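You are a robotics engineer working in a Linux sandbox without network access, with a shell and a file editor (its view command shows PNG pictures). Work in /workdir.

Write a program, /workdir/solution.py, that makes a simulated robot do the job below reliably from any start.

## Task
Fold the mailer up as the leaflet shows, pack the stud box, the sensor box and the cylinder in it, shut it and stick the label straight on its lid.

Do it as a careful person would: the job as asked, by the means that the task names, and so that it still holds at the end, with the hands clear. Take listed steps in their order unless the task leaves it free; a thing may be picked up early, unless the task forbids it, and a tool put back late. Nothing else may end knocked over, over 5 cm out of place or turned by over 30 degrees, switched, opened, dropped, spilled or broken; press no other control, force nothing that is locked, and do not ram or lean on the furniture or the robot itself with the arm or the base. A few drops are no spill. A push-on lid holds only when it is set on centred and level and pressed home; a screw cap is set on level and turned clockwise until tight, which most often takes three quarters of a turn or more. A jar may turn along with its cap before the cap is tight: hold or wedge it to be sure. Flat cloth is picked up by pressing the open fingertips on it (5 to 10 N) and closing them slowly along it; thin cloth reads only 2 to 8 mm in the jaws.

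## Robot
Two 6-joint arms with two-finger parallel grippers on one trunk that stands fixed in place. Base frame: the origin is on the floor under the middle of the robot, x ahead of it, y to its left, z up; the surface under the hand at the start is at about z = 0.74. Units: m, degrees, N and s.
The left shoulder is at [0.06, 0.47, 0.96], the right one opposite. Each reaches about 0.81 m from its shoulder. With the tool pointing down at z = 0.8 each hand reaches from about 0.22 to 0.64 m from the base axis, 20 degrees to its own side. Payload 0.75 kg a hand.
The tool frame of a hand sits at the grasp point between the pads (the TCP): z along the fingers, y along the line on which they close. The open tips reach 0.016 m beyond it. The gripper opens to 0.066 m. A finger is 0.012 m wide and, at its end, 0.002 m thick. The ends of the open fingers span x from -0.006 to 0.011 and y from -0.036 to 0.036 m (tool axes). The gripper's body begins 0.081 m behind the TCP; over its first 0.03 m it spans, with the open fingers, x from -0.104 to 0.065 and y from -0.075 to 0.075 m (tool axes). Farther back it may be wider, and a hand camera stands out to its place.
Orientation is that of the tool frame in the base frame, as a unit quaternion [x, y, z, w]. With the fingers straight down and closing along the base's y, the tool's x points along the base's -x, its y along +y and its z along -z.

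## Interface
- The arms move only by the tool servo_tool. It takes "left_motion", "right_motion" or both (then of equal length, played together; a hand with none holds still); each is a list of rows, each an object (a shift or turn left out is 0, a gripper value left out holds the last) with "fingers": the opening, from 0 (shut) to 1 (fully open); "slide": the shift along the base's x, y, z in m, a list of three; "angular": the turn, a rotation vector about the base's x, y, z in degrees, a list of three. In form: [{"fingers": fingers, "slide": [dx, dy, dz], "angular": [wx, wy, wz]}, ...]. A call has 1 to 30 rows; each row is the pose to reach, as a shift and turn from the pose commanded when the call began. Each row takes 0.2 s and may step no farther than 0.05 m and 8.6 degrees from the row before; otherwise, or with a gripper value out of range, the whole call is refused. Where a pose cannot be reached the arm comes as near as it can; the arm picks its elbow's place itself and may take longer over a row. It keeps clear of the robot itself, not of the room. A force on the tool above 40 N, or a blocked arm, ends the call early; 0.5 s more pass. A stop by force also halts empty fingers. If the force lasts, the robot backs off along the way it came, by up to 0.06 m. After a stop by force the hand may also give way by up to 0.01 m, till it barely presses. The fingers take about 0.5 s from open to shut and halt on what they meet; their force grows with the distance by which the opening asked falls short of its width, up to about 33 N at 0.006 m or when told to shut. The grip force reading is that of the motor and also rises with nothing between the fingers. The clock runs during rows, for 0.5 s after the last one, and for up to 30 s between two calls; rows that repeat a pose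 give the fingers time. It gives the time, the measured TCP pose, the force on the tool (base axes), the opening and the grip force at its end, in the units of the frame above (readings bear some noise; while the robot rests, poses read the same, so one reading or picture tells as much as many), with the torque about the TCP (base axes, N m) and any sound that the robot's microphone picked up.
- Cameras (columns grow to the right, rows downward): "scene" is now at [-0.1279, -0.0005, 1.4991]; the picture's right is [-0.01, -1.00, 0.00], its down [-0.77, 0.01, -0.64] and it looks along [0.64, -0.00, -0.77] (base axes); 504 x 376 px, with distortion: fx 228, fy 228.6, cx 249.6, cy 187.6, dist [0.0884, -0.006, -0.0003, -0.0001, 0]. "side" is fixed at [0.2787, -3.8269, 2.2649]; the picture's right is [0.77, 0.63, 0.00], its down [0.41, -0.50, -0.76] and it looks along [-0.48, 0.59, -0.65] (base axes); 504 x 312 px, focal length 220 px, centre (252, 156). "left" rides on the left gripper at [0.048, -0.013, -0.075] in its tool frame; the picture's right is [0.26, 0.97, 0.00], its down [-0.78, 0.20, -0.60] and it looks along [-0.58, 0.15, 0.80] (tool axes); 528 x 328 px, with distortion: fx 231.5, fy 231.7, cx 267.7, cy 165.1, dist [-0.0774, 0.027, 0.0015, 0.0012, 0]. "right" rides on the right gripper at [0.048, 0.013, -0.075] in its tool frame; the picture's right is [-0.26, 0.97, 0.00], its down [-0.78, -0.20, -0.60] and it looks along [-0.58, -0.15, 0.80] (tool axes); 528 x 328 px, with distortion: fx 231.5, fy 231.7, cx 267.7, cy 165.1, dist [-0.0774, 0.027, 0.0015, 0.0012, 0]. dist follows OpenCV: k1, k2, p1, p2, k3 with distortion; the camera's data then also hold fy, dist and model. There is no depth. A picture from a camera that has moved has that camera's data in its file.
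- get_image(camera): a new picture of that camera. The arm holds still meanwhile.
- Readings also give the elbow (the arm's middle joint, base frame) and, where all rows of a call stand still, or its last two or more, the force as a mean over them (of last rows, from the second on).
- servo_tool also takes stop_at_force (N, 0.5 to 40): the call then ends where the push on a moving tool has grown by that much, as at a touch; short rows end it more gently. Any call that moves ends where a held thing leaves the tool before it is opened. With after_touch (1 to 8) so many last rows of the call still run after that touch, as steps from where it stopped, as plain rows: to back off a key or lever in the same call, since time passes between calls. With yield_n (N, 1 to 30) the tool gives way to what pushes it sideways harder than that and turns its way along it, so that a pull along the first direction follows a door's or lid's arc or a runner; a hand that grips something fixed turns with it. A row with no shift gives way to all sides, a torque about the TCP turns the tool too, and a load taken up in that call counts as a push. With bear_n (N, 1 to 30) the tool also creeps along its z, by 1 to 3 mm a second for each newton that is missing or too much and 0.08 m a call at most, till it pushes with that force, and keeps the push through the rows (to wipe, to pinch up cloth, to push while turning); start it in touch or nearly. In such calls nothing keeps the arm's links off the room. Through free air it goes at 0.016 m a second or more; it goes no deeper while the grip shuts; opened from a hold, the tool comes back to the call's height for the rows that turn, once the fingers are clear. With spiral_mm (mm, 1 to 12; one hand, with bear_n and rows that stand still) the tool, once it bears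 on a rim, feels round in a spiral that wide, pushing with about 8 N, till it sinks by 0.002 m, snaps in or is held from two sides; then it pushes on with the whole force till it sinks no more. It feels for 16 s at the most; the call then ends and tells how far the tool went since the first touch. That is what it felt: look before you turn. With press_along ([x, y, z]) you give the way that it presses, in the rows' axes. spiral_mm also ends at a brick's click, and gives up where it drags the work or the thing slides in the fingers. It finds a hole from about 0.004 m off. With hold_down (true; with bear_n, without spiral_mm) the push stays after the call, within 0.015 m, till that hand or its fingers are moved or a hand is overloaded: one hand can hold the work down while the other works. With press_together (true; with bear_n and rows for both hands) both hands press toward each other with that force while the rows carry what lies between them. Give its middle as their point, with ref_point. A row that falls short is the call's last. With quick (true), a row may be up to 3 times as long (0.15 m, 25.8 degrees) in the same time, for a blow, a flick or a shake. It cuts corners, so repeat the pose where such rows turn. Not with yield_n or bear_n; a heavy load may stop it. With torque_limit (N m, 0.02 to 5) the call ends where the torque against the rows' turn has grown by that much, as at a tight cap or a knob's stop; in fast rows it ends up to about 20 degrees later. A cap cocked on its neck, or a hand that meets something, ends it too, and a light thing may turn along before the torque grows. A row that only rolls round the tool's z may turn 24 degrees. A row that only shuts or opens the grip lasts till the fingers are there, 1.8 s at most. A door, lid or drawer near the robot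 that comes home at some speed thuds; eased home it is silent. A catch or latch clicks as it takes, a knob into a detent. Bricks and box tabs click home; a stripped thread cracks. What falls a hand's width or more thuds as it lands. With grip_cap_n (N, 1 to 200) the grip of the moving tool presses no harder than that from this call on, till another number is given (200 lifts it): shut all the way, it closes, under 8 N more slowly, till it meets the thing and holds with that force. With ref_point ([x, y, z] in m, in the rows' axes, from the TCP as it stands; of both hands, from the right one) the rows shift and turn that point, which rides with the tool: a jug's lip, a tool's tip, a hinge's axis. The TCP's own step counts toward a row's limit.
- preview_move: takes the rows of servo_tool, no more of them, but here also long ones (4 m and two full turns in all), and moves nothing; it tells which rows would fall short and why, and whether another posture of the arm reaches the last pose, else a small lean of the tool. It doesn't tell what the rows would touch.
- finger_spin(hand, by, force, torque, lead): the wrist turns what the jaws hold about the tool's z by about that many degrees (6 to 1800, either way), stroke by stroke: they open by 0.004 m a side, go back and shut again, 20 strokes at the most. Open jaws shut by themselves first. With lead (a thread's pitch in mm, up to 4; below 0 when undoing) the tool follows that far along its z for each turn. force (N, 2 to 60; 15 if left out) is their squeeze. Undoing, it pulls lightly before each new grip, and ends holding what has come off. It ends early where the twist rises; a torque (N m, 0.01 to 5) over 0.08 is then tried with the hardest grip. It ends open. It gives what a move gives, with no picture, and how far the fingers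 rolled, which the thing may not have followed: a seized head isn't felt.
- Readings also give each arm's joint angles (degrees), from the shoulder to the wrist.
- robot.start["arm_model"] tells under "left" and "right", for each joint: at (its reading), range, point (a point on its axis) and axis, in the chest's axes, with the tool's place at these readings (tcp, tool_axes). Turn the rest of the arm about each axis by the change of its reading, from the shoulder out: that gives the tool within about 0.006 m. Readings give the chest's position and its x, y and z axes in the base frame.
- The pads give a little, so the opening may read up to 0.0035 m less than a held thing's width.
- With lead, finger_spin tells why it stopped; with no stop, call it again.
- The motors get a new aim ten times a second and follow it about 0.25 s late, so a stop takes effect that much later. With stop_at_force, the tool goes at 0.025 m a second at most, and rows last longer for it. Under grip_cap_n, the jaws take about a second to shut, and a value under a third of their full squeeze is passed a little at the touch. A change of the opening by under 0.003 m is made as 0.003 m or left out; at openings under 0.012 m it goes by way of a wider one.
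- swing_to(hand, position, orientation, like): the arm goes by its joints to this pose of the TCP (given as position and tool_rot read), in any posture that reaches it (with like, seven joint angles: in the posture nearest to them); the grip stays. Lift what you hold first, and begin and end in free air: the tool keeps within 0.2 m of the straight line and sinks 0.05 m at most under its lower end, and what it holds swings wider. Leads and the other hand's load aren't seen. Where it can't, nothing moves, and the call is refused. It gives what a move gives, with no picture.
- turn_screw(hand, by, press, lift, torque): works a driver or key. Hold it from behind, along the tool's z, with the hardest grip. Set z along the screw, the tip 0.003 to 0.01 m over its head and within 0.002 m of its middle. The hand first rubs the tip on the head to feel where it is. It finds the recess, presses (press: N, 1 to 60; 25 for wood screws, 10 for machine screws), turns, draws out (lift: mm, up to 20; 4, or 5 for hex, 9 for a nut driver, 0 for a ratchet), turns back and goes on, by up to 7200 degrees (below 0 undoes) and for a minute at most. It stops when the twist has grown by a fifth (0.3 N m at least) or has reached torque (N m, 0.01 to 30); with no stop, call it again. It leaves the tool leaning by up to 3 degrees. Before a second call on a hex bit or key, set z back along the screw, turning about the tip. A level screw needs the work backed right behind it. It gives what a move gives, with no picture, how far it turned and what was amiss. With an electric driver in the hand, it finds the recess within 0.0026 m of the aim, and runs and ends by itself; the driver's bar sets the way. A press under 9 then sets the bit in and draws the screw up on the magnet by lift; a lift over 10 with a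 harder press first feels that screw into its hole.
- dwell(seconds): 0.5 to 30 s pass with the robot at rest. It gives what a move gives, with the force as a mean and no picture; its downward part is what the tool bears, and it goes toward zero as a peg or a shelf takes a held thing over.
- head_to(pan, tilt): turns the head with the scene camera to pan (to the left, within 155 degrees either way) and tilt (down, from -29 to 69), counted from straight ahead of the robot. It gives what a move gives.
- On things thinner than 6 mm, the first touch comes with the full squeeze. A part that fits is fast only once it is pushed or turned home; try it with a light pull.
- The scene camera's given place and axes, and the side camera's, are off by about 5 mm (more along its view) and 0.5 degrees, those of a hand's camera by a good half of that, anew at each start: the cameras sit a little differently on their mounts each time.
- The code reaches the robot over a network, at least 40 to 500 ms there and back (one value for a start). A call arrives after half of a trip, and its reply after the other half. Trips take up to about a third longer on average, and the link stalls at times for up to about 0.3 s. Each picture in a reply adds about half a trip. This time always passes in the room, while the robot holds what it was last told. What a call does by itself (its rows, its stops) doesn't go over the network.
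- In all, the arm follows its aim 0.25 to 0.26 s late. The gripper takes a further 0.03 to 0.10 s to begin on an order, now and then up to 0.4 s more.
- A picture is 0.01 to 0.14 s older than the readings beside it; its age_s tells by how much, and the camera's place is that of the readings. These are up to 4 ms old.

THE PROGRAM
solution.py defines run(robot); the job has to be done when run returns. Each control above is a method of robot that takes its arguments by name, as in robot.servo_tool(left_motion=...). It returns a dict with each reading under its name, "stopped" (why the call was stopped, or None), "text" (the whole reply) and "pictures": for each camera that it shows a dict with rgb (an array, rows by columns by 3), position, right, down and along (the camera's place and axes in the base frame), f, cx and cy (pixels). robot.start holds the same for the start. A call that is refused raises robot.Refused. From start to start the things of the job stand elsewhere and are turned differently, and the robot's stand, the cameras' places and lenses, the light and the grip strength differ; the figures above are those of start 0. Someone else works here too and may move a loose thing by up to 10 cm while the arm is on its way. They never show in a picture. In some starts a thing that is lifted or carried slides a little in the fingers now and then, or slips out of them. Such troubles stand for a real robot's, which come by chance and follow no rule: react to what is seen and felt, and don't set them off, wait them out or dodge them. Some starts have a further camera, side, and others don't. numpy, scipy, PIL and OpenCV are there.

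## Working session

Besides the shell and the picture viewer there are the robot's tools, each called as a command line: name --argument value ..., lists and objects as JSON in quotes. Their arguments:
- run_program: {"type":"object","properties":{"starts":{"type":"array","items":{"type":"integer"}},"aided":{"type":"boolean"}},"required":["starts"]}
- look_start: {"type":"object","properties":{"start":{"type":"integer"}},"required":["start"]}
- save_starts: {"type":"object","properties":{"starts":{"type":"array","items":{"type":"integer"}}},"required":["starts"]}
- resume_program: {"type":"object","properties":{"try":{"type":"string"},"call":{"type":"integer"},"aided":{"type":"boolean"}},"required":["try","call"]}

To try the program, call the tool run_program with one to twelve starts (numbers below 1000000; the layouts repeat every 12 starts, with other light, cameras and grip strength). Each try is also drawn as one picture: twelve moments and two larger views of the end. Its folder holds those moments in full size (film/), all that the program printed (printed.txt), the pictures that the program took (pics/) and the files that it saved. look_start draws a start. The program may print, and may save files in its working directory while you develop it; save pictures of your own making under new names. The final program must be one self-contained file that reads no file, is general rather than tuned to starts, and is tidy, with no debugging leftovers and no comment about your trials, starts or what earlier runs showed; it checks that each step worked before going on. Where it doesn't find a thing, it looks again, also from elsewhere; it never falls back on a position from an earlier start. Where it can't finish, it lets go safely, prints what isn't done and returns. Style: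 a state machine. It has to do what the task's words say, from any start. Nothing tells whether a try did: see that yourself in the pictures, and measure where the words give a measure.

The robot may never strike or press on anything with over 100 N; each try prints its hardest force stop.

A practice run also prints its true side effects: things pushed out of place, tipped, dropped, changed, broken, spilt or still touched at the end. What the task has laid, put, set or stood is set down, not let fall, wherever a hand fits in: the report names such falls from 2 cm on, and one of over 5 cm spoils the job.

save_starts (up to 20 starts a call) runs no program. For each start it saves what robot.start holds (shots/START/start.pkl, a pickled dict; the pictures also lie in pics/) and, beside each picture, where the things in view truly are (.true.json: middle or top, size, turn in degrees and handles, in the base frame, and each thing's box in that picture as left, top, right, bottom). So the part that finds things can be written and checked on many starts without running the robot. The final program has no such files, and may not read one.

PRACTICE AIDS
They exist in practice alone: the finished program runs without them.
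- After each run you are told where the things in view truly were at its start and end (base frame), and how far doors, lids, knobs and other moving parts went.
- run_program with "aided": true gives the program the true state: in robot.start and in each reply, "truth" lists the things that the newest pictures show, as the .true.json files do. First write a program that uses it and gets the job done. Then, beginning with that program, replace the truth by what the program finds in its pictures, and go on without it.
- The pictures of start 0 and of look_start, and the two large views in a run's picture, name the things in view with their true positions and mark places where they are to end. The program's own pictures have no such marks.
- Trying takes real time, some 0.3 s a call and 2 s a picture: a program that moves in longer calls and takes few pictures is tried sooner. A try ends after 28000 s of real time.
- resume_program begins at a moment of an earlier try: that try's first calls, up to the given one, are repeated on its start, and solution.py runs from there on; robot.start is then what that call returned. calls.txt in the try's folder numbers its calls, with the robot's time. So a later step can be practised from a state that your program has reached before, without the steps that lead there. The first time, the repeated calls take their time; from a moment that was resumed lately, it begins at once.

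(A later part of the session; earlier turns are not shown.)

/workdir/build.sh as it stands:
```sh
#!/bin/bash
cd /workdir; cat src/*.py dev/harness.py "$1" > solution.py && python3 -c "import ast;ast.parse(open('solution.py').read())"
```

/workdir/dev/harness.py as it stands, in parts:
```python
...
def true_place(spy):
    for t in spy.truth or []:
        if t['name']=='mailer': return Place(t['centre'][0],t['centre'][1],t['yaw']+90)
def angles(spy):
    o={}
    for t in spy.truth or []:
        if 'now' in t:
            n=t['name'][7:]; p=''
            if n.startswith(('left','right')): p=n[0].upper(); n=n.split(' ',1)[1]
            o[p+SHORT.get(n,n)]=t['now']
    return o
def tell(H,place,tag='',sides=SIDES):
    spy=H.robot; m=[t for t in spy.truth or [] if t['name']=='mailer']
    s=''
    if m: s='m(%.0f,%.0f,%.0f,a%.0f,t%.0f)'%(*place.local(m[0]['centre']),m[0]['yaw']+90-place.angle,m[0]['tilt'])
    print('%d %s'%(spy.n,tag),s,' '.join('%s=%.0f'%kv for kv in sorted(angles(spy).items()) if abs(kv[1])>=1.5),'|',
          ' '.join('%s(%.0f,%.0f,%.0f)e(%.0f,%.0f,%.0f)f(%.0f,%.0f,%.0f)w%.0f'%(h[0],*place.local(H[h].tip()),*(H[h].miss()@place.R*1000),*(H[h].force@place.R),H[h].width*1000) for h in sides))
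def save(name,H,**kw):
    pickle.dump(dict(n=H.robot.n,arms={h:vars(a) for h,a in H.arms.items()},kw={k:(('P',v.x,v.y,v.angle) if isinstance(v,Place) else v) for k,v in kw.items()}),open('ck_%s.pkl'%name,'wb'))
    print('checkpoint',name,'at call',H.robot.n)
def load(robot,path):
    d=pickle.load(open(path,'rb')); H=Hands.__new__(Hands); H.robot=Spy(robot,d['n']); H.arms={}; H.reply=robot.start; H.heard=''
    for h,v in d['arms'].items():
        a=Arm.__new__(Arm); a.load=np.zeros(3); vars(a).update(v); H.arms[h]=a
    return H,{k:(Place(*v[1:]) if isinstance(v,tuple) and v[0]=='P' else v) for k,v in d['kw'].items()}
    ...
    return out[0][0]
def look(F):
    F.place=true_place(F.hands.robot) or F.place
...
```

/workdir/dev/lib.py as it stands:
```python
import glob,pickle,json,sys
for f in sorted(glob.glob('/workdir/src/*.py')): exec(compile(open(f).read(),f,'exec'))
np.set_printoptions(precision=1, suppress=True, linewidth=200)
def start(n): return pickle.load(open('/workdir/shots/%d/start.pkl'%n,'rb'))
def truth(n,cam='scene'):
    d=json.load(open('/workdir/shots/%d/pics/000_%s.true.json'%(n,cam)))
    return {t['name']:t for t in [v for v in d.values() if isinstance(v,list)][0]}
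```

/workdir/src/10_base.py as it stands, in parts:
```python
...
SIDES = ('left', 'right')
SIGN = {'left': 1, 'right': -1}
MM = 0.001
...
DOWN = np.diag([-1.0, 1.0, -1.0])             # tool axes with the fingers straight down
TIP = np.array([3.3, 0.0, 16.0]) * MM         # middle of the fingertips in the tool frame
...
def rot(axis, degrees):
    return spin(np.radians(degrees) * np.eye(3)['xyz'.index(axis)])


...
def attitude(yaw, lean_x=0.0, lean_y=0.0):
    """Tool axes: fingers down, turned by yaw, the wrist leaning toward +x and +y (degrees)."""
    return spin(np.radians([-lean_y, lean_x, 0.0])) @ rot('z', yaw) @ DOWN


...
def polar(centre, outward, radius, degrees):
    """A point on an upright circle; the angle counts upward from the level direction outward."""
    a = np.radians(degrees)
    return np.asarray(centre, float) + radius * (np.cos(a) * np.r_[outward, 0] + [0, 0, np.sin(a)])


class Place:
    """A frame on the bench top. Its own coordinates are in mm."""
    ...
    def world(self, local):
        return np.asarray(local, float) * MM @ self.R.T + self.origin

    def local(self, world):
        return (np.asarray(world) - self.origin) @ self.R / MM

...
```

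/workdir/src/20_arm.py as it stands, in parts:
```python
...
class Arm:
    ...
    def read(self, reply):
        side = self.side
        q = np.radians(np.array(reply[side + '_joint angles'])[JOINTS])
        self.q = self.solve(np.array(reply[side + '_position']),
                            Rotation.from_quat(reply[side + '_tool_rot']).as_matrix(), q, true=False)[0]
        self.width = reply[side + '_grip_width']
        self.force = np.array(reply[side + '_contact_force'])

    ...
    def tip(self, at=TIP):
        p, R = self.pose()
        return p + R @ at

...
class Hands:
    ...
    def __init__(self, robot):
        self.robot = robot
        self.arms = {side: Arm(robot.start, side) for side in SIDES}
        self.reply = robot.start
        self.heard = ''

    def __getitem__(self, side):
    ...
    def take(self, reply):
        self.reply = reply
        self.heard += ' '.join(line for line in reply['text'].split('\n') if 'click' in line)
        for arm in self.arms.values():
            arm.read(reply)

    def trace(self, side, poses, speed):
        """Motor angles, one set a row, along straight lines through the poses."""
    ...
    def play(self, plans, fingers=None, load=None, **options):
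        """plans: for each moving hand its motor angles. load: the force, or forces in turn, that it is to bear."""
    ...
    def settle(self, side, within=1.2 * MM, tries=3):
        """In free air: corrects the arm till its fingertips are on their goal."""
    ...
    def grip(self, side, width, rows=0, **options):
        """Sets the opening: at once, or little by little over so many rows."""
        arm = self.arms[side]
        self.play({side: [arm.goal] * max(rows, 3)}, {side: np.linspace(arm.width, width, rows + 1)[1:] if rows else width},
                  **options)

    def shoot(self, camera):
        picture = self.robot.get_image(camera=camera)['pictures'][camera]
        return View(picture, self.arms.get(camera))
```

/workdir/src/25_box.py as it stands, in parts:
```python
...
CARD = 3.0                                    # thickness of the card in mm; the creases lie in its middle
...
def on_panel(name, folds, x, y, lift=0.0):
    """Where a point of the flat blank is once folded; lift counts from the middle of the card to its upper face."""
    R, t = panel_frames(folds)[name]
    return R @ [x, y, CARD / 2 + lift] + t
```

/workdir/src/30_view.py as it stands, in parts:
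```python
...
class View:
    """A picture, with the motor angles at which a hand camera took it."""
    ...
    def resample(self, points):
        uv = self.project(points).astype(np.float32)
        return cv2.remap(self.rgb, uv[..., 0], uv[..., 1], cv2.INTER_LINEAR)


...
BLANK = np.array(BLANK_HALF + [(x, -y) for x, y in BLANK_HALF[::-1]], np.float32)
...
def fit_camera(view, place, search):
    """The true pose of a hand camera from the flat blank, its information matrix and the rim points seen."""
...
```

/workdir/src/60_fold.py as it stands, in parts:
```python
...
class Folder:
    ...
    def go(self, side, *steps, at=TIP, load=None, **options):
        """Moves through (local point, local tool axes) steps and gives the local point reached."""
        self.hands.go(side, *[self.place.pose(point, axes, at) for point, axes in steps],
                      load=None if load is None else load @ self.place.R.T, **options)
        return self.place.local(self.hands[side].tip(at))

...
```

```bash
cd /workdir && cat > dev/t1.py <<'E'
exec(open('/workdir/dev/lib.py').read())
from PIL import Image
P=Place(0.291,0.009,-5)
outs=[]
class A: pass
for n in ('004_left','009_left','012_left','014_left'):
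    j=json.load(open('runs/006_start2/pics/%s.json'%n)); j['rgb']=np.asarray(Image.open('runs/006_start2/pics/%s.png'%n).convert('RGB'))
    v=View(j); v.arm=A(); c,R=v.camera; v.arm.pose=lambda q:(c+R[:,2]*0.09,R); 
    cam,Ainf,cnt=fit_camera(v,P,True); v.camera=cam; print(n,cnt,P.local(cam[0]))
    v.rgb=np.asarray(j['rgb'],np.float32)
    X,Y=np.meshgrid(np.arange(60,-60,-.25),np.arange(110,75,-.125),indexing='ij')
    im=v.resample(P.world(np.stack([X,Y,X*0+3],-1)))
    g=im.mean(2); 
    for x0 in (30,-30):
        m=np.abs(X[:,0]-x0)<8; prof=g[m].mean(0); k=prof.argmin(); half=(prof[k]+np.median(prof))/2; idx=np.where(prof<half)[0]
        mm=np.abs(Y[0]-Y[0,k])<1; px=g[:,mm].mean(1); i2=np.where((px<half)&(np.abs(X[:,0]-x0)<25))[0]
        print('  slot',x0,Y[0,idx[[0,-1]]],X[i2[[0,-1]],0] if len(i2) else None)
    outs.append(im)
Image.fromarray(np.hstack(outs).clip(0,255).astype('uint8')).save('pics/m.png')
E
python3 dev/t1.py
```

```text
004_left 136 [-18.9 194.1 221.3]
  slot 30 [94.  89.8] [41.8 18.5]
  slot -30 [94. 90.] [-17.8 -40.5]
009_left 95 [-12.8 195.3 145.1]
  slot 30 [94.1 90.4] [41.5 18.5]
  slot -30 [110.   90.6] [ -9.5 -54.8]
012_left 87 [-35.1 112.8 144.4]
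  slot 30 [93.6 89. ] [41. 18.]
  slot -30 [110.   92.9] [-10.8 -54.8]
014_left 91 [-71.9 102.9 169.8]
  slot 30 [110.   90.2] [34.5  5.2]
  slot -30 [94.1 89.9] [ -5.2 -39. ]
```

View /workdir/pics/m.png

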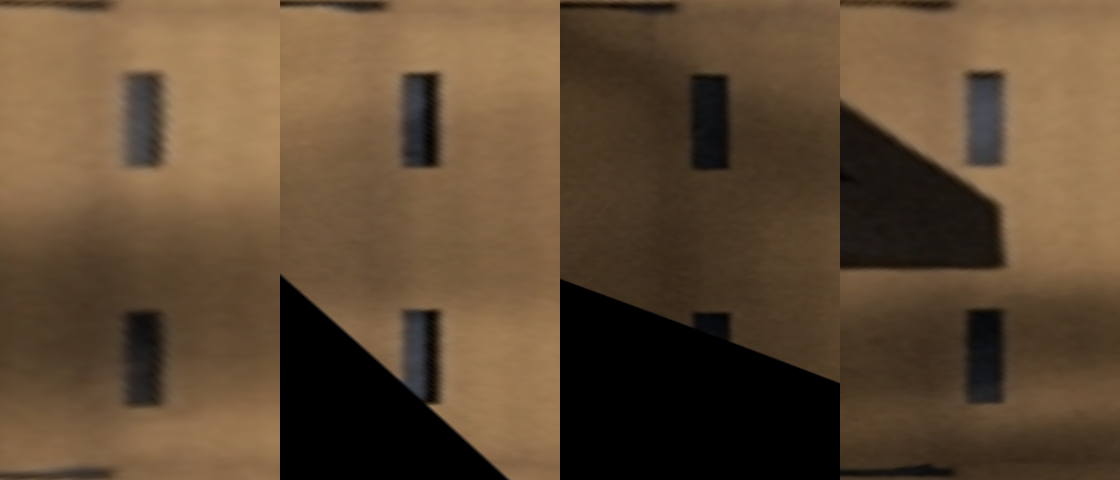

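```bash
cd /workdir && cat > dev/e15.py <<'E'
def run(robot):
    H,d=load(robot,'/workdir/runs/046_start2/ck_leftside.pkl'); F=Folder(H,d['P']); Z=np.zeros(3); look(F); A=attitude(0,0,0)
    def S(tag):
        a=angles(H.robot); o,t,i=[a.get(k,np.nan) for k in ('Lo','Lt','Li')]
        r=np.radians; y=98.2+63.1*np.cos(r(o))+6.8*np.cos(r(o+t))+64*np.cos(r(o+t+i)); z=1.5+63.1*np.sin(r(o))+6.8*np.sin(r(o+t))+64*np.sin(r(o+t+i))
        print(H.robot.n,tag,o,t,i,'tab %.2f %.2f'%(y,z),'tip',F.place.local(H['left'].tip()),H['left'].force,'w%.1f'%(H['left'].width*1000),H.reply['left_finger_force'])
    F.go('left',([0,95,80],A),fingers=.03); F.go('left',([0,95,26],A)); H.settle('left'); S('in')
    H.grip('left',0,rows=6,grip_cap_n=6); S('light')
    F.go('left',([0,95,18],A),speed=.02,load=np.array([0,0,-6.])); S('slide')
    F.go('left',([0,95,10],A),speed=.02,load=np.array([0,0,-10.])); S('slide')
    H.grip('left',0,grip_cap_n=15); S('firm')
    F.go('left',([0,95,7],A),speed=.02,load=np.array([0,0,-20.])); S('slide')
    F.go('left',([0,95,12],A),speed=.02,load=Z); S('unload')
    H.grip('left',.03,grip_cap_n=200); S('open'); H.shoot('right')
    F.go('left',([0,95,25],A));
    F.go('left',([0,107,25],A),speed=.02,load=np.array([0,4.,0])); S('inner finger')
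    F.go('left',([0,107,10],A),speed=.02,load=np.array([0,4.,-4])); S('wipe')
    F.go('left',([0,95,10],A),speed=.02,load=Z); S('off'); H.shoot('right')
E
./build.sh dev/e15.py
```

```text
(no output)
```

resume_program --try "046_start2" --call 204 --aided true

```text
start 2: the program ran to its end; ended at 438 s after 18 calls; force stops 0; side effects: spares box back is still touched; spares box right back ear is still touched; picture: runs/047_start2/film.png
truly, at the start (base frame, m): mailer middle [0.291, 0.009, 0.741], turned -95.0 degrees; stud box middle [0.233, 0.347, 0.749], turned -79.0 degrees; mailer inside top [0.295, 0.008, 0.743], turned -95.0 degrees; sensor box middle [0.373, 0.317, 0.748], turned -90.0 degrees; cylinder middle [0.52, 0.319, 0.748], turned 50.0 degrees; label middle [0.449, -0.286, 0.815], turned -99.0 degrees; mailer back wall middle [0.379, 0.0, 0.741], turned to -0.0 degrees (shut 90.0, open 0.0); mailer right outer wall middle [0.279, -0.121, 0.741], turned to -0.0 degrees (shut 90.0, open 0.0); mailer front wall middle [0.204, 0.017, 0.741], turned to 0.0 degrees (shut 90.0, open 0.0); mailer right back ear middle [0.366, -0.119, 0.741], turned to 0.0 degrees (shut 90.0, open 0.0); mailer right wall top middle [0.276, -0.155, 0.741], turned to 0.0 degrees (shut 90.0, open 0.0); mailer right inner wall middle [0.272, -0.189, 0.741], turned to 0.0 degrees (shut 90.0, open 0.0); mailer left outer wall middle [0.303, 0.138, 0.741], turned to -0.0 degrees (shut 90.0, open 0.0); mailer lid middle [0.465, -0.008, 0.741], turned to -0.0 degrees (shut 90.0, open 0.0); mailer left back ear middle [0.389, 0.12, 0.741], turned to 0.0 degrees (shut 90.0, open 0.0); mailer left front ear middle [0.216, 0.136, 0.741], turned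 to -0.0 degrees (shut 90.0, open 0.0)
truly, at the end (base frame, m): mailer middle [0.39, 0.039, 0.746], turned -96.0 degrees; stud box middle [0.233, 0.347, 0.749], turned -79.0 degrees; mailer inside top [0.394, 0.039, 0.747], turned -96.0 degrees; sensor box middle [0.373, 0.316, 0.748], turned -90.0 degrees; cylinder middle [0.52, 0.319, 0.748], turned 50.0 degrees; label middle [0.449, -0.286, 0.815], turned -99.0 degrees; mailer left inner wall middle [0.399, 0.131, 0.775], turned to 96.7 degrees (shut 90.0, open 0.0); mailer left outer wall middle [0.399, 0.138, 0.773], turned to 89.6 degrees (shut 90.0, open 0.0); mailer right back ear middle [0.437, -0.085, 0.781], turned to -7.0 degrees (shut 90.0, open 0.0); mailer left wall top middle [0.399, 0.136, 0.805], turned to 82.6 degrees (shut 90.0, open 0.0); mailer left front ear middle [0.367, 0.138, 0.773], turned to 89.5 degrees (shut 90.0, open 0.0); mailer right outer wall middle [0.377, -0.09, 0.751], turned to -0.1 degrees (shut 90.0, open 0.0); mailer right lid wing middle [0.475, -0.076, 0.851], turned to 1.3 degrees (shut 90.0, open 0.0); mailer right wall top middle [0.374, -0.125, 0.753], turned to 0.2 degrees (shut 90.0, open 0.0); mailer back wall middle [0.446, 0.035, 0.777], turned to 91.0 degrees (shut 90.0, open 0.0); mailer front wall middle [0.333, 0.046, 0.777], turned to 88.0 degrees (shut 90.0, open 0.0)
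truly, parts that move: mailer back wall turns from 90 (shut) to 0 (open) degrees: -0 at the start, -0 to 91 on the way, 91 at the end; mailer right outer wall turns from 90 (shut) to 0 (open) degrees: -0 at the start, -0.1 to -0 on the way, -0.1 at the end; mailer front wall turns from 90 (shut) to 0 (open) degrees: 0 at the start, 0 to 88 on the way, 88 at the end; mailer right back ear turns from 90 (shut) to 0 (open) degrees: 0 at the start, -7.5 to 0 on the way, -7 at the end; mailer right wall top turns from 90 (shut) to 0 (open) degrees: 0 at the start, 0 to 0.2 on the way, 0.2 at the end; mailer right inner wall turns from 90 (shut) to 0 (open) degrees: 0 at the start, -0.1 to 0 on the way, -0.1 at the end; mailer left outer wall turns from 90 (shut) to 0 (open) degrees: -0 at the start, -0 to 90.3 on the way, 89.6 at the end; mailer lid turns from 90 (shut) to 0 (open) degrees: -0 at the start, -0 to -0 on the way, -0 at the end
209 in 89.8 69.7 107.9 tab 89.15 3.05 tip [-0.  95.1 27.4] [ 0.7  1.2 -2.7] w30.1 0.2
210 light 90.0 69.2 109.1 tab 89.94 3.04 tip [ 0.8 94.2 29.1] [-0.6  2.   0.6] w10.1 6.2
211 slide 90.1 69.1 109.5 tab 90.28 3.03 tip [ 3.  93.4 22.9] [ 1.3  0.8 11. ] w10.4 7.0
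   [212] heard: click, click
212 slide 89.8 81.9 98.4 tab 91.80 1.58 tip [-0.1 94.2  9.9] [ 1.6 -1.9  7.2] w9.8 5.0
213 firm 90.0 81.8 98.6 tab 91.92 1.57 tip [-0.8 94.4  8.7] [-0.6  1.6  9.7] w8.6 18.7
214 slide 90.3 81.8 98.6 tab 91.92 1.54 tip [-0.6 94.2  8.3] [-0.9  2.2 21.3] w8.5 18.1
215 unload 90.3 81.8 98.6 tab 91.92 1.54 tip [-2.5 95.5  8.9] [-0.9 -0.9 -3.5] w8.6 18.5
216 open 89.6 81.6 97.7 tab 90.69 1.65 tip [-2.4 95.2 10.2] [ 0.2 -0.4 -3.8] w29.6 0.1
219 inner finger 89.7 81.9 98.5 tab 91.92 1.59 tip [  1.7 108.   24.5] [ 4.4 -8.6 -2.1] w30.1 1.7
220 wipe 89.7 82.5 97.9 tab 91.91 1.52 tip [  1.6 107.9  11.7] [-0.7 -5.6  5.2] w30.4 2.9
221 off 89.6 82.6 96.7 tab 90.67 1.53 tip [-1.5 93.5 10.7] [-3.   1.9  1.8] w29.6 0.1
```

```bash
cd /workdir
cat > dev/t2.py <<'E'
exec(open('/workdir/dev/lib.py').read())
im=np.full((3*330,4*340,3),255,np.uint8)
for n in range(12):
    t=truth(n); o=np.array([(n%4)*340+170,(n//4)*330+325]); f=lambda p:(o+np.c_[-p[:,1],-p[:,0]]*300*1.0+[20,30]).astype(np.int32)
    def rect(c,s,yaw): return np.array([[1,1],[1,-1],[-1,-1],[-1,1]])*np.array(s[:2])/2@rot('z',yaw)[:2,:2].T+c[:2]
    m=t['mailer']; P=Place(*m['centre'][:2],m['yaw']+90)
    cv2.polylines(im,[f(P.world(np.c_[BLANK,BLANK[:,0]*0]))],True,(0,110,190))
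    s='%d M(%.2f,%.2f,%3.0f)'%(n,P.x,P.y,P.angle)
    for k,c in (('stud box',(0,0,0)),('sensor box',(0,120,255)),('cylinder',(120,120,120)),('label',(255,0,0))):
        if k in t:
            cv2.polylines(im,[f(rect(t[k]['centre'],t[k]['size'],t[k]['yaw']))],True,c,2); s+=' %s(%.2f,%.2f,%4.0f)'%(k[:3],*t[k]['centre'][:2],t[k]['yaw'])
    print(s)
    for y in (.47,-.47): cv2.circle(im,tuple(f(np.array([[.06,y]]))[0]),182,(200,220,200))
    cv2.line(im,*[tuple(p) for p in f(np.array([[.17,.55],[.17,-.45]]))],(0,0,0)); cv2.putText(im,str(n),tuple(o+[-160,-280]),0,.7,(0,0,0))
cv2.imwrite('pics/m.png',im)
E
python3 dev/t2.py
```

```text
0 M(0.33,0.06,-18) stu(0.41,0.33, 165) sen(0.59,0.24, -63) cyl(0.44,0.44, 104) lab(0.44,-0.25,-125)
1 M(0.33,0.04, 13) stu(0.45,0.34, 151) sen(0.44,0.26,-176) cyl(0.21,0.38, -56) lab(0.41,-0.29,-105)
2 M(0.29,0.01, -5) stu(0.23,0.35, -79) sen(0.37,0.32, -90) cyl(0.52,0.32,  50) lab(0.45,-0.29, -99)
3 M(0.29,0.03,  8) stu(0.33,0.47,  17) sen(0.39,0.32,   6) cyl(0.60,0.24,-170) lab(0.48,-0.27,-108)
4 M(0.29,0.15, 31) stu(0.26,0.37, -54) sen(0.32,0.48,  52) cyl(0.54,0.38, -81) lab(0.26,-0.26,-103)
5 M(0.36,0.13,-25) stu(0.57,0.30, 151) sen(0.31,0.44, 177) cyl(0.54,0.47, -60) lab(0.39,-0.26, -88)
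6 M(0.35,0.11,-35) stu(0.28,0.44, -68) sen(0.51,0.46,  -5) cyl(0.37,0.34, 152) lab(0.53,-0.30, -53)
7 M(0.32,0.06,-18) stu(0.36,0.42, 167) sen(0.47,0.43, -75) cyl(0.46,0.32, 156) lab(0.33,-0.28, -82)
8 M(0.32,0.08, 45) stu(0.29,0.41, -96) sen(0.37,0.44, 115) cyl(0.50,0.47,  -9) lab(0.49,-0.30, -74)
9 M(0.34,0.11,-15) stu(0.49,0.42, -35) sen(0.28,0.40,-134) cyl(0.52,0.25,-135) lab(0.31,-0.33, -88)
10 M(0.32,0.01, -8) stu(0.34,0.35, -84) sen(0.55,0.23, 166) cyl(0.43,0.44,   1) lab(0.41,-0.27,-126)
11 M(0.31,0.04,  2) stu(0.28,0.35, -68) sen(0.37,0.36, -68) cyl(0.48,0.30, -88) lab(0.28,-0.28, -82)
```

View /workdir/pics/m.png

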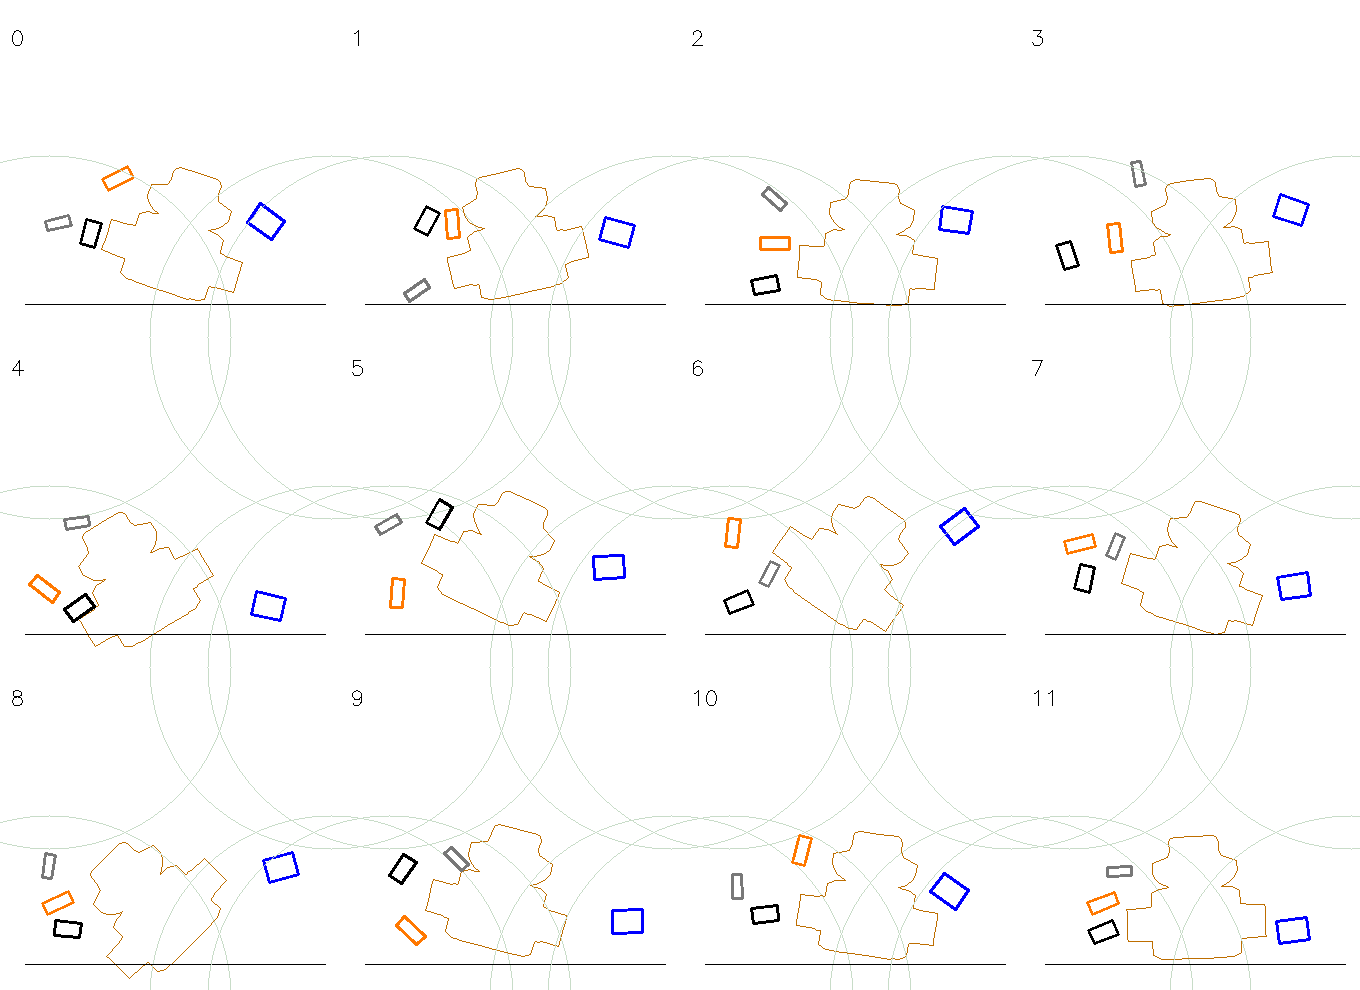

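```bash
cd /workdir && mkdir -p old && cp -r src old/src_ctx4 && cp dev/harness.py old/harness_ctx4.py && cat > src/50_hand.py <<'E'


# ---------------------------------------------------------------- a hand at the mailer

NO_LOAD = np.zeros(3)
OUTWARD = np.array([0.0, 1.0])


def pad(axes, toward, opening):
    """The tip of the pad, in the tool frame, of the finger that lies toward a direction."""
    return TIP + [0, np.sign(axes[:, 1] @ np.r_[toward, 0][:3]) * opening * MM / 2, 0]


class Hand:
    """One hand, moved in the frame of a thing: in mm, and mirrored so that Y points to the hand's own side."""

    def __init__(self, hands, side, thing):
        self.hands, self.side, self.thing, self.arm = hands, side, thing, hands[side]
        self.mirror = np.diag([1.0, SIGN[side], 1.0])

    def pose(self, point, axes, at=TIP):
        return self.thing.place.pose(self.mirror @ point, self.mirror @ axes @ self.mirror, self.mirror @ at)

    def where(self, at=TIP):
        return self.mirror @ self.thing.place.local(self.arm.tip(self.mirror @ at))

    def axes(self):
        return self.mirror @ self.thing.place.R.T @ self.arm.pose(self.arm.goal)[1] @ self.mirror

    def opening(self):
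        return self.arm.width / MM

    def force(self, load):
        return None if load is None else np.asarray(load, float) @ self.mirror @ self.thing.place.R.T

    def go(self, *steps, at=TIP, load=None, opening=None, speed=120, **options):
        """Moves the tool's point `at` through (point, tool axes) steps, bearing a load or loads in turn."""
        self.hands.go(self.side, *[self.pose(point, axes, at) for point, axes in steps], speed=speed * MM,
                      fingers=None if opening is None else opening * MM, load=self.force(load), **options)

    def shift(self, *shifts, **options):
        """Moves through shifts from where the fingertips are, without turning."""
        point, axes = self.where(), self.axes()
        self.go(*[(point + shift, axes) for shift in shifts], **options)

    def sweep(self, *steps, speed=60, load=None, **options):
        """Moves through (point, tool axes, opening) steps, with the fingers keeping pace."""
        first, plan, widths = self.arm.goal, [], [self.arm.width]
        for point, axes, opening in steps:
            rows = self.hands.trace(self.side, [self.pose(point, axes)], speed * MM)
            plan, self.arm.goal = plan + rows, rows[-1]
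            widths += list(np.linspace(widths[-1], opening * MM, len(rows) + 1)[1:])
        self.arm.goal = first
        self.hands.play({self.side: plan}, {self.side: widths[1:]}, self.force(load), **options)

    def swing(self, point, axes, opening, at=TIP):
        self.hands.swing({self.side: self.pose(point, axes, at)}, {self.side: opening * MM})

    def grip(self, opening, cap=200, rows=0):
        self.hands.grip(self.side, opening * MM, rows, grip_cap_n=cap)

    def settle(self):
        self.hands.settle(self.side)

    def press(self, load):
        self.hands.press(self.side, self.force(load))

    def relax(self):
        """Takes the load off where the hand is."""
        self.hands.play({self.side: [self.arm.q.copy()]}, load=NO_LOAD)

    def pin(self, x, y, axes, opening, force=10.0):
        """Pins the card to the bench with the fingertips."""
        self.go(([x, y, 30], axes), ([x, y, 12], axes), opening=opening)
        self.settle()
        self.go(([x, y, CARD + 1], axes), speed=30)
        self.press([0, 0, -force])

    def let_go(self, height):
        self.relax()
        self.shift([0, 0, 8], [0, 0, height])

    def catch_edge(self, edge, outward, axes, opening, down=4, push=4):
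        """Sets a fingertip on the bench beside an edge of the card and slides it against that edge."""
        edge, out, at = np.r_[edge, 0], np.r_[outward, 0], pad(axes, outward, opening)
        self.go((edge + 5 * out + [0, 0, 8], axes), at=at, opening=opening)
        self.settle()
        self.go((edge + 5 * out, axes), at=at, speed=20, load=[NO_LOAD, [0, 0, -down]])
        self.go((edge - 2 * out, axes), at=at, speed=12, load=-push * out - [0, 0, down])
E
cat > src/60_fold.py <<'E'


# ---------------------------------------------------------------- folding the side walls

def on_inner_wall(outer, rolled, depth):
    """A point on the far face of the left inner wall, `depth` from its crease; `rolled` is both upper creases' sum."""
    top = min(0.7 * rolled, 90)
    return on_panel('left inner', {'left outer': outer, 'left top': top, 'left inner': rolled - top}, 0, 168.1 + depth, -2)


def fold_ear(hand, end, wall, wall_pushed):
    """Bends an ear far inward with the shut fingers, so that it stays in."""
    s, name = (1 if end == 'back' else -1), 'left %s ear' % end

    def touch(angle):
        folds = {end: np.interp(angle, [-20, 50, 120], [wall, *wall_pushed]), name: angle}
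        return (on_panel(name, folds, s * 90, 135, -5),
                attitude(-90, np.interp(angle, [0, 60, 150], [-12 * (s < 0), 0, -8 * s]), 35))

    point, axes = touch(-35)
    hand.go((point + [0, 0, 50], axes), (point, axes), opening=0)
    hand.go(*[touch(a) for a in (-20, 0, 20, 40, 60, 75, 90, 105, 120, 130, 140, 152)], speed=80)
    hand.hands.dwell(3)
    point, axes = touch(65)
    hand.go(*[touch(a) for a in (130, 110, 90, 70)], (point + [0, 40, 25], axes), (point + [0, 45, 50], axes))


def lift_inner_wall(hand):
    """Catches the rim of a flat inner wall and bends it up, so that a finger can get behind it."""
    axes, crease, angles = attitude(0, 0, 11), [0, 165, CARD / 2], range(5, 71, 5)
    at = pad(axes, OUTWARD, 42)
    hand.go(([0, 230, 60], axes), at=at, opening=42)
    hand.catch_edge([0, 230], OUTWARD, axes, 42)
    hand.go(*[(polar(crease, OUTWARD, 63, a), axes) for a in angles], at=at, speed=80,
            load=[polar(NO_LOAD, OUTWARD, -3, a) + polar(NO_LOAD, OUTWARD, 3, a + 90) for a in angles])
    hand.go((polar(crease, OUTWARD, 64, 50), axes), (polar(crease, OUTWARD, 85, 45), axes), at=at, load=[NO_LOAD] * 3)


def roll_side_wall(hand):
    """One finger pushes the inner wall up and over while the other backs the outer wall."""
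    def rising(outer, rolled, opening, lean):
        axes = attitude(0, 0, lean)
        return on_inner_wall(outer, rolled, 28) + axes[:, 1] * opening / 2, axes, opening

    def rolling(rolled, depth):
        inner = on_inner_wall(90, rolled, depth)
        span = np.array([0, 100.2, min(36, inner[2])]) - inner
        return inner + span / 2, attitude(0, 0, np.degrees(np.arctan2(-span[2], span[1]))), np.linalg.norm(span)

    axes = attitude(0, 0, 50)
    hand.go(([0, 245, 60], axes), ([0, 240, 18], axes), opening=0)
    hand.sweep(*[rising(*step) for step in ((0, 60, 0, 50), (15, 60, 0, 50), (30, 60, 0, 52), (45, 60, 10, 55),
                                            (60, 60, 35, 55), (75, 60, 55, 55), (88, 62, 60, 55))])
    hand.sweep(*[rolling(*step) for step in ((70, 29), (80, 30), (90, 31), (105, 32), (120, 34), (135, 36), (150, 38))])


def lock_side_wall(hand):
    """Squeezes the double wall low down, then wipes it downward till its tabs click into their slots."""
    axes = attitude(0)
    hand.go(([0, 82, 34], axes), opening=40, speed=60)
    hand.go(([0, 82, 17], axes), speed=50)
    hand.settle()
    hand.sweep(([0, 95, 17], axes, 0), speed=12)
    hand.grip(0, cap=6)
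    hand.go(([0, 95, 7], axes), speed=20, load=[0, 0, -10])
E
python3 - <<'E'
import re
s=open('/workdir/src/20_arm.py').read()
s=s.replace("    def shoot(self, camera):","    def dwell(self, seconds):\n        self.take(self.robot.dwell(seconds=seconds))\n\n    def shoot(self, camera):")
s=s.replace("        self.heard = ''\n","        self.clicks = 0\n").replace("""        self.heard += ' '.join(line for line in reply['text'].split('\\n') if 'click' in line)""","""        self.clicks += sum(line.count('click') for line in reply['text'].split('\\n') if line.startswith('heard'))""")
open('/workdir/src/20_arm.py','w').write(s)
s=open('/workdir/dev/harness.py').read()
s=s.replace("H.heard=''","H.clicks=0")
s=s[:s.index("def look(F)")]+'''class Thing:
    def __init__(s,place): s.place=place
def setup(robot,path,n=None):
    global H,M,L,R
    H,d=load(robot,'/workdir/runs/'+path+'.pkl'); M=Thing(d['P']); L,R=Hand(H,'left',M),Hand(H,'right',M); look()
    if n:
        H.robot.n=n
    return d
def look(): M.place=true_place(H.robot) or M.place
def T(tag,sides='lr'): tell(H,M.place,tag,[s for s in SIDES if s[0] in sides])
def ck(name): save(name,H,P=M.place)
'''
open('/workdir/dev/harness.py','w').write(s)
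E
cat > dev/e16.py <<'E'
def run(robot):
    setup(robot,'046_start2/ck_leftside'); A=attitude(0)
    L.go(([0,95,80],A),opening=30); L.go(([0,95,22],A)); L.settle(); L.grip(0,cap=6,rows=6); L.go(([0,95,8],A),speed=20,load=[0,0,-10]); T('locked')
    L.grip(30); L.relax(); 
    R.grip(30); R.hands.go('right',*[(lambda p,Q:(p-Q[:,2]*.09,Q))(*R.arm.pose())]); T('right off'); look()
    L.go(([0,95,36],A)); L.settle(); L.grip(0); T('holder'); ck('leftlocked')
    M.place=Place(.37,.12,0); L.go(([0,95,37],A),speed=60); L.go(([0,95,35],A),speed=30,load=[0,0,-6]); T('moved'); look()
    R.go(([0,200,110],attitude(-90,0,35)),opening=0)
    for end in ('back','front'):
        fold_ear(R,end,89,(89,89)); T('ear')
    look(); lift_inner_wall(R); T('lifted'); look(); ck('rlifted')
    roll_side_wall(R); T('rolled'); lock_side_wall(R); T('lock'); print(H.clicks)
    R.grip(30); R.relax(); R.go(([0,95,100],A)); T('end'); H.shoot('scene'); ck('box')
E
./build.sh dev/e16.py
```

```text
(no output)
```

resume_program --try "046_start2" --call 204 --aided true

```text
start 2: the program crashed; ended at 497 s after 35 calls; force stops 0; side effects: spares box right side is still touched; spares box right inner is still touched; spares box left side is still touched; spares box left inner is still touched; picture: runs/048_start2/film.png
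truly, at the start (base frame, m): mailer middle [0.291, 0.009, 0.741], turned -95.0 degrees; stud box middle [0.233, 0.347, 0.749], turned -79.0 degrees; mailer inside top [0.295, 0.008, 0.743], turned -95.0 degrees; sensor box middle [0.373, 0.317, 0.748], turned -90.0 degrees; cylinder middle [0.52, 0.319, 0.748], turned 50.0 degrees; label middle [0.449, -0.286, 0.815], turned -99.0 degrees; mailer back wall middle [0.379, 0.0, 0.741], turned to -0.0 degrees (shut 90.0, open 0.0); mailer right outer wall middle [0.279, -0.121, 0.741], turned to -0.0 degrees (shut 90.0, open 0.0); mailer front wall middle [0.204, 0.017, 0.741], turned to 0.0 degrees (shut 90.0, open 0.0); mailer right back ear middle [0.366, -0.119, 0.741], turned to 0.0 degrees (shut 90.0, open 0.0); mailer right wall top middle [0.276, -0.155, 0.741], turned to 0.0 degrees (shut 90.0, open 0.0); mailer right inner wall middle [0.272, -0.189, 0.741], turned to 0.0 degrees (shut 90.0, open 0.0); mailer left outer wall middle [0.303, 0.138, 0.741], turned to -0.0 degrees (shut 90.0, open 0.0); mailer lid middle [0.465, -0.008, 0.741], turned to -0.0 degrees (shut 90.0, open 0.0); mailer left back ear middle [0.389, 0.12, 0.741], turned to 0.0 degrees (shut 90.0, open 0.0); mailer left front ear middle [0.216, 0.136, 0.741], turned to -0.0 degrees (shut 90.0, open 0.0)
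truly, at the end (base frame, m): mailer middle [0.37, 0.123, 0.741], turned -90.0 degrees; stud box middle [0.233, 0.347, 0.749], turned -79.0 degrees; mailer inside top [0.374, 0.123, 0.743], turned -90.0 degrees; sensor box middle [0.373, 0.316, 0.748], turned -90.0 degrees; cylinder middle [0.52, 0.319, 0.748], turned 50.0 degrees; label middle [0.449, -0.286, 0.815], turned -99.0 degrees; mailer right inner wall middle [0.371, 0.044, 0.785], turned to 137.5 degrees (shut 90.0, open 0.0); mailer left wall top middle [0.37, 0.218, 0.805], turned to 81.9 degrees (shut 90.0, open 0.0); mailer left inner wall middle [0.37, 0.215, 0.774], turned to 98.5 degrees (shut 90.0, open 0.0); mailer left outer wall middle [0.37, 0.222, 0.773], turned to 90.1 degrees (shut 90.0, open 0.0); mailer right wall top middle [0.371, 0.026, 0.808], turned to 8.7 degrees (shut 90.0, open 0.0); mailer right outer wall middle [0.371, 0.025, 0.773], turned to 90.4 degrees (shut 90.0, open 0.0); mailer back wall middle [0.427, 0.124, 0.773], turned to 89.6 degrees (shut 90.0, open 0.0); mailer left lid wing middle [0.472, 0.234, 0.836], turned to -0.4 degrees (shut 90.0, open 0.0); mailer front wall middle [0.314, 0.123, 0.773], turned to 90.1 degrees (shut 90.0, open 0.0); mailer right lid wing middle [0.477, 0.015, 0.831], turned to -14.5 degrees (shut 90.0, open 0.0)
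truly, parts that move: mailer back wall turns from 90 (shut) to 0 (open) degrees: -0 at the start, -0 to 91.1 on the way, 89.6 at the end; mailer right outer wall turns from 90 (shut) to 0 (open) degrees: -0 at the start, -0.4 to 90.4 on the way, 90.4 at the end; mailer front wall turns from 90 (shut) to 0 (open) degrees: 0 at the start, 0 to 90.1 on the way, 90.1 at the end; mailer right back ear turns from 90 (shut) to 0 (open) degrees: 0 at the start, -9.4 to 158.1 on the way, 91.4 at the end; mailer right wall top turns from 90 (shut) to 0 (open) degrees: 0 at the start, 0 to 11.2 on the way, 8.7 at the end; mailer right inner wall turns from 90 (shut) to 0 (open) degrees: 0 at the start, -0.1 to 137.5 on the way, 137.5 at the end; mailer left outer wall turns from 90 (shut) to 0 (open) degrees: -0 at the start, -0 to 90.1 on the way, 90.1 at the end; mailer lid turns from 90 (shut) to 0 (open) degrees: -0 at the start, -55 to -0 on the way, -55 at the end
   [211] heard: click, click
211 locked m(-1,1,5,a0,t2) B=91 F=87 Lfe=90 Li=99 Lo=90 Lt=81 Rbe=-7 | l(-1,95,7)e(-1,0,-1)f(2,-1,7)w10 r(52,-87,23)e(1,3,8)f(0,1,-1)w2
215 right off m(2,1,1,a2,t0) B=91 Lfe=90 Li=98 Lo=90 Lt=81 Rbe=-9 | l(-2,97,3)e(-0,0,-0)f(-3,4,2)w29 r(54,-159,74)e(-1,1,-2)f(3,3,-3)w30
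218 holder m(-0,1,2,a0,t0) Lfe=90 Li=99 Lo=90 Lt=82 Rbe=-9 | l(0,95,37)e(-0,-0,0)f(5,-5,-0)w8 r(46,-163,75)e(-1,0,-1)f(3,1,-3)w30
checkpoint leftlocked at call 218
220 moved m(-1,1,1,a0,t0) B=91 F=88 Lfe=90 Li=99 Lo=90 Lt=82 lid=-49 | l(-1,95,36)e(-1,0,1)f(1,-2,17)w8 r(58,-248,75)e(-1,0,-1)f(2,0,-2)w30
225 ear m(0,1,1,a0,t0) Lfe=90 Li=99 Lo=90 Lt=82 Rbe=91 Rw=-15 | l(0,95,36)e(-1,1,1)f(1,-0,14)w8 r(24,-161,85)e(1,1,-0)f(4,4,-3)w0
229 ear m(0,1,1,a0,t0) B=90 Lfe=90 Li=99 Lo=90 Lt=82 Rfe=87 | l(1,94,36)e(-0,0,1)f(-0,0,13)w8 r(-21,-161,85)e(2,1,-1)f(4,4,-3)w0
236 lifted m(1,1,1,a0,t0) B=90 F=90 Lfe=90 Li=99 Lo=90 Lt=82 Ri=31 | l(1,95,36)e(-0,1,1)f(-1,1,14)w8 r(-1,-206,64)e(-1,-2,-1)f(4,5,-2)w42
checkpoint rlifted at call 236
   [239] stopped in row 16 (right hand): the held thing left the tool; the commanded pose is now the measured one
Traceback (most recent call last):
  File "solution.py", line 879, in run
    roll_side_wall(R); T('rolled'); lock_side_wall(R); T('lock'); print(H.clicks)
    ~~~~~~~~~~~~~~^^^
  File "solution.py", line 793, in roll_side_wall
    hand.sweep(*[rolling(*step) for step in ((70, 29), (80, 30), (90, 31), (105, 32), (120, 34), (135, 36), (150, 38))])
    ~~~~~~~~~~^^^^^^^^^^^^^^^^^^^^^^^^^^^^^^^^^^^^^^^^^^^^^^^^^^^^^^^^^^^^^^^^^^^^^^^^^^^^^^^^^^^^^^^^^^^^^^^^^^^^^^^^^^
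  File "solution.py", line 704, in sweep
    self.hands.play({self.side: plan}, {self.side: widths[1:]}, self.force(load), **options)
    ~~~~~~~~~~~~~~~^^^^^^^^^^^^^^^^^^^^^^^^^^^^^^^^^^^^^^^^^^^^^^^^^^^^^^^^^^^^^^^^^^^^^^^^^
  File "solution.py", line 295, in play
    raise Trouble('a move was cut short: %s' % (self.reply["stopped"] or "out of reach"))
<run_path>.Trouble: a move was cut short: stopped in row 16 (right hand): the held thing left the tool; the commanded pose is now the measured one
```

```bash
cd /workdir && cat runs/044_start2/printed.txt | cut -c1-200; cat runs/043_start2/printed.txt | cut -c1-200 | tail -12
```

```text
167 at m(1,0,2,a-1,t1) B=89 F=76 Lfe=83 Rbe=-4 Rfe=-12 lid=-49 | l(-90,49,51)e(0,-1,1)f(-1,4,2)w0
169 nudged m(2,0,3,a-1,t1) B=90 F=92 Lbe=80 Lfe=83 Rbe=-4 Rfe=-12 | l(-57,50,50)e(-1,-0,0)f(-4,3,3)w0
171 off m(3,0,3,a-1,t1) B=90 F=87 Lfe=83 Rbe=-4 Rfe=-12 lid=-49 | l(-84,49,55)e(1,-1,0)f(3,-3,-3)w0
173 low m(4,1,3,a-2,t1) B=90 Li=7 Lt=21 Rbe=-4 Rfe=-12 | l(-0,241,18)e(-0,1,-0)f(-4,1,2)w0
174 (0, 60, 28, 0, 50) m(4,0,3,a-2,t1) B=90 Lbe=80 Lfe=83 Li=14 Lo=7 Lt=38 Rbe=-4 | l(1,183,28)e(1,1,-1)f(-3,2,-3)w0
175 (30, 60, 28, 0, 52) m(4,0,3,a-2,t1) B=88 Lbe=82 Lfe=83 Li=14 Lo=33 Lt=39 Rbe=-4 Rw=2 | l(1,157,65)e(1,0,-2)f(-0,2,-2)w0
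176 (60, 60, 28, 35, 55) m(5,0,4,a-2,t1) B=88 Lbe=87 Lfe=85 Li=14 Lo=63 Lt=39 Rbe=-4 Rw=2 | l(1,126,74)e(1,0,1)f(-3,3,2)w35
177 (88, 62, 28, 60, 55) m(5,0,4,a-2,t1) B=89 Lbe=89 Lfe=89 Li=16 Lo=89 Lt=43 Rbe=-5 | l(1,88,63)e(1,-1,2)f(-3,3,3)w61
checkpoint up at call 178
179 (90, 31) m(5,0,4,a-2,t1) B=89 Lbe=90 Lfe=90 Li=18 Lo=90 Lt=67 Rbe=-5 | l(2,81,55)e(2,0,2)f(-1,2,-1)w53 r(55,-90,20)e(1,1,5)f(0,-1,-1)w2
180 (120, 34) m(5,0,4,a-2,t1) B=89 Lbe=90 Lfe=90 Li=19 Lo=90 Lt=96 Rbe=-5 | l(2,80,46)e(2,-1,3)f(-4,4,2)w41 r(55,-91,20)e(1,1,5)f(1,-1,-2)w2
181 (150, 38) m(5,-1,4,a-2,t1) B=90 Lbe=90 Lfe=90 Li=45 Lo=90 Lt=99 Rbe=-4 | l(2,83,37)e(2,-2,5)f(-5,3,4)w30 r(56,-91,20)e(1,-0,4)f(-0,-0,-2)w2
182 (170, 38) m(6,-3,4,a-2,t1) B=90 Lbe=90 Lfe=89 Li=63 Lo=89 Lt=98 Rbe=-4 | l(4,88,36)e(4,-4,8)f(3,-5,8)w19 r(57,-92,20)e(3,-1,4)f(1,-1,-2)w2
183 (180, 38) m(6,-2,4,a-2,t1) B=90 Lbe=90 Lfe=89 Li=69 Lo=89 Lt=93 Rbe=-4 | l(3,89,36)e(3,-6,9)f(4,-6,4)w18 r(56,-92,20)e(2,-1,4)f(1,-1,-3)w2
184 pinch m(6,-2,4,a-2,t1) B=90 Lbe=90 Lfe=89 Li=70 Lo=89 Lt=93 Rbe=-4 | l(3,89,36)e(3,-6,9)f(2,-3,3)w17
186 open m(5,0,4,a-2,t1) B=90 Lbe=89 Lfe=89 Li=64 Lo=89 Lt=90 Rbe=-5 | l(3,91,35)e(3,-4,8)f(4,-4,2)w31
checkpoint rolled at call 186
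168 (30, 60, 28, 0, 52) m(2,-1,2,a-1,t1) B=88 Lbe=82 Lfe=83 Li=14 Lo=32 Lt=38 Rbe=-3 Rw=2 | l(2,157,67)e(2,0,-1)f(0,1,-3)w0
169 (60, 60, 28, 35, 55) m(2,-1,3,a-1,t1) B=88 Lbe=87 Lfe=83 Li=14 Lo=62 Lt=38 Rbe=-3 Rw=2 | l(1,127,73)e(1,1,-0)f(-4,3,3)w35
170 (88, 62, 28, 60, 55) m(2,-1,2,a-1,t1) B=89 Lbe=89 Lfe=88 Li=16 Lo=86 Lt=44 Rbe=-3 Rw=2 | l(1,89,62)e(1,-1,1)f(-4,2,4)w61
checkpoint up at call 171
172 (90, 31) m(2,-1,3,a-1,t1) B=89 Lbe=90 Lfe=97 Li=22 Lo=90 Lt=61 Rbe=-3 Rw=2 | l(2,81,56)e(2,-0,3)f(-1,2,0)w51 r(54,-91,17)e(-0,0,2)f(1,-1,-3)w2
173 (120, 34) m(2,-1,3,a-1,t1) B=90 Lbe=90 Lfe=97 Li=53 Lo=90 Lt=62 Rbe=-4 Rw=2 | l(3,79,48)e(3,-2,5)f(-3,3,5)w42 r(54,-91,17)e(-0,0,2)f(3,1,-2)w2
174 (150, 38) m(2,-1,3,a-1,t1) B=90 Lbe=90 Lfe=93 Li=93 Lo=90 Lt=52 Rbe=-4 | l(3,83,40)e(3,-3,8)f(-4,4,6)w28 r(54,-91,17)e(-0,-0,2)f(1,1,-2)w2
175 (170, 38) m(3,-2,3,a-1,t1) B=90 Lbe=90 Lfe=89 Li=110 Lo=89 Lt=47 Rbe=-3 | l(4,87,39)e(4,-5,11)f(3,-5,9)w20 r(55,-92,18)e(0,-1,2)f(2,0,-3)w2
176 (180, 38) m(3,-2,3,a-1,t1) B=90 Lbe=90 Lfe=89 Li=115 Lo=90 Lt=47 Rbe=-4 | l(4,88,39)e(4,-7,12)f(3,-7,6)w17 r(55,-92,18)e(0,-1,2)f(2,1,-3)w2
177 pinch m(3,-2,3,a-1,t1) B=90 Lbe=90 Lfe=89 Li=116 Lo=90 Lt=48 Rbe=-4 | l(4,89,39)e(4,-6,12)f(3,-5,6)w16
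179 open m(2,0,3,a-1,t1) B=90 Lbe=90 Lfe=89 Li=111 Lo=89 Lt=44 Rbe=-4 | l(4,91,38)e(4,-4,11)f(4,-4,1)w30
checkpoint rolled at call 179
```

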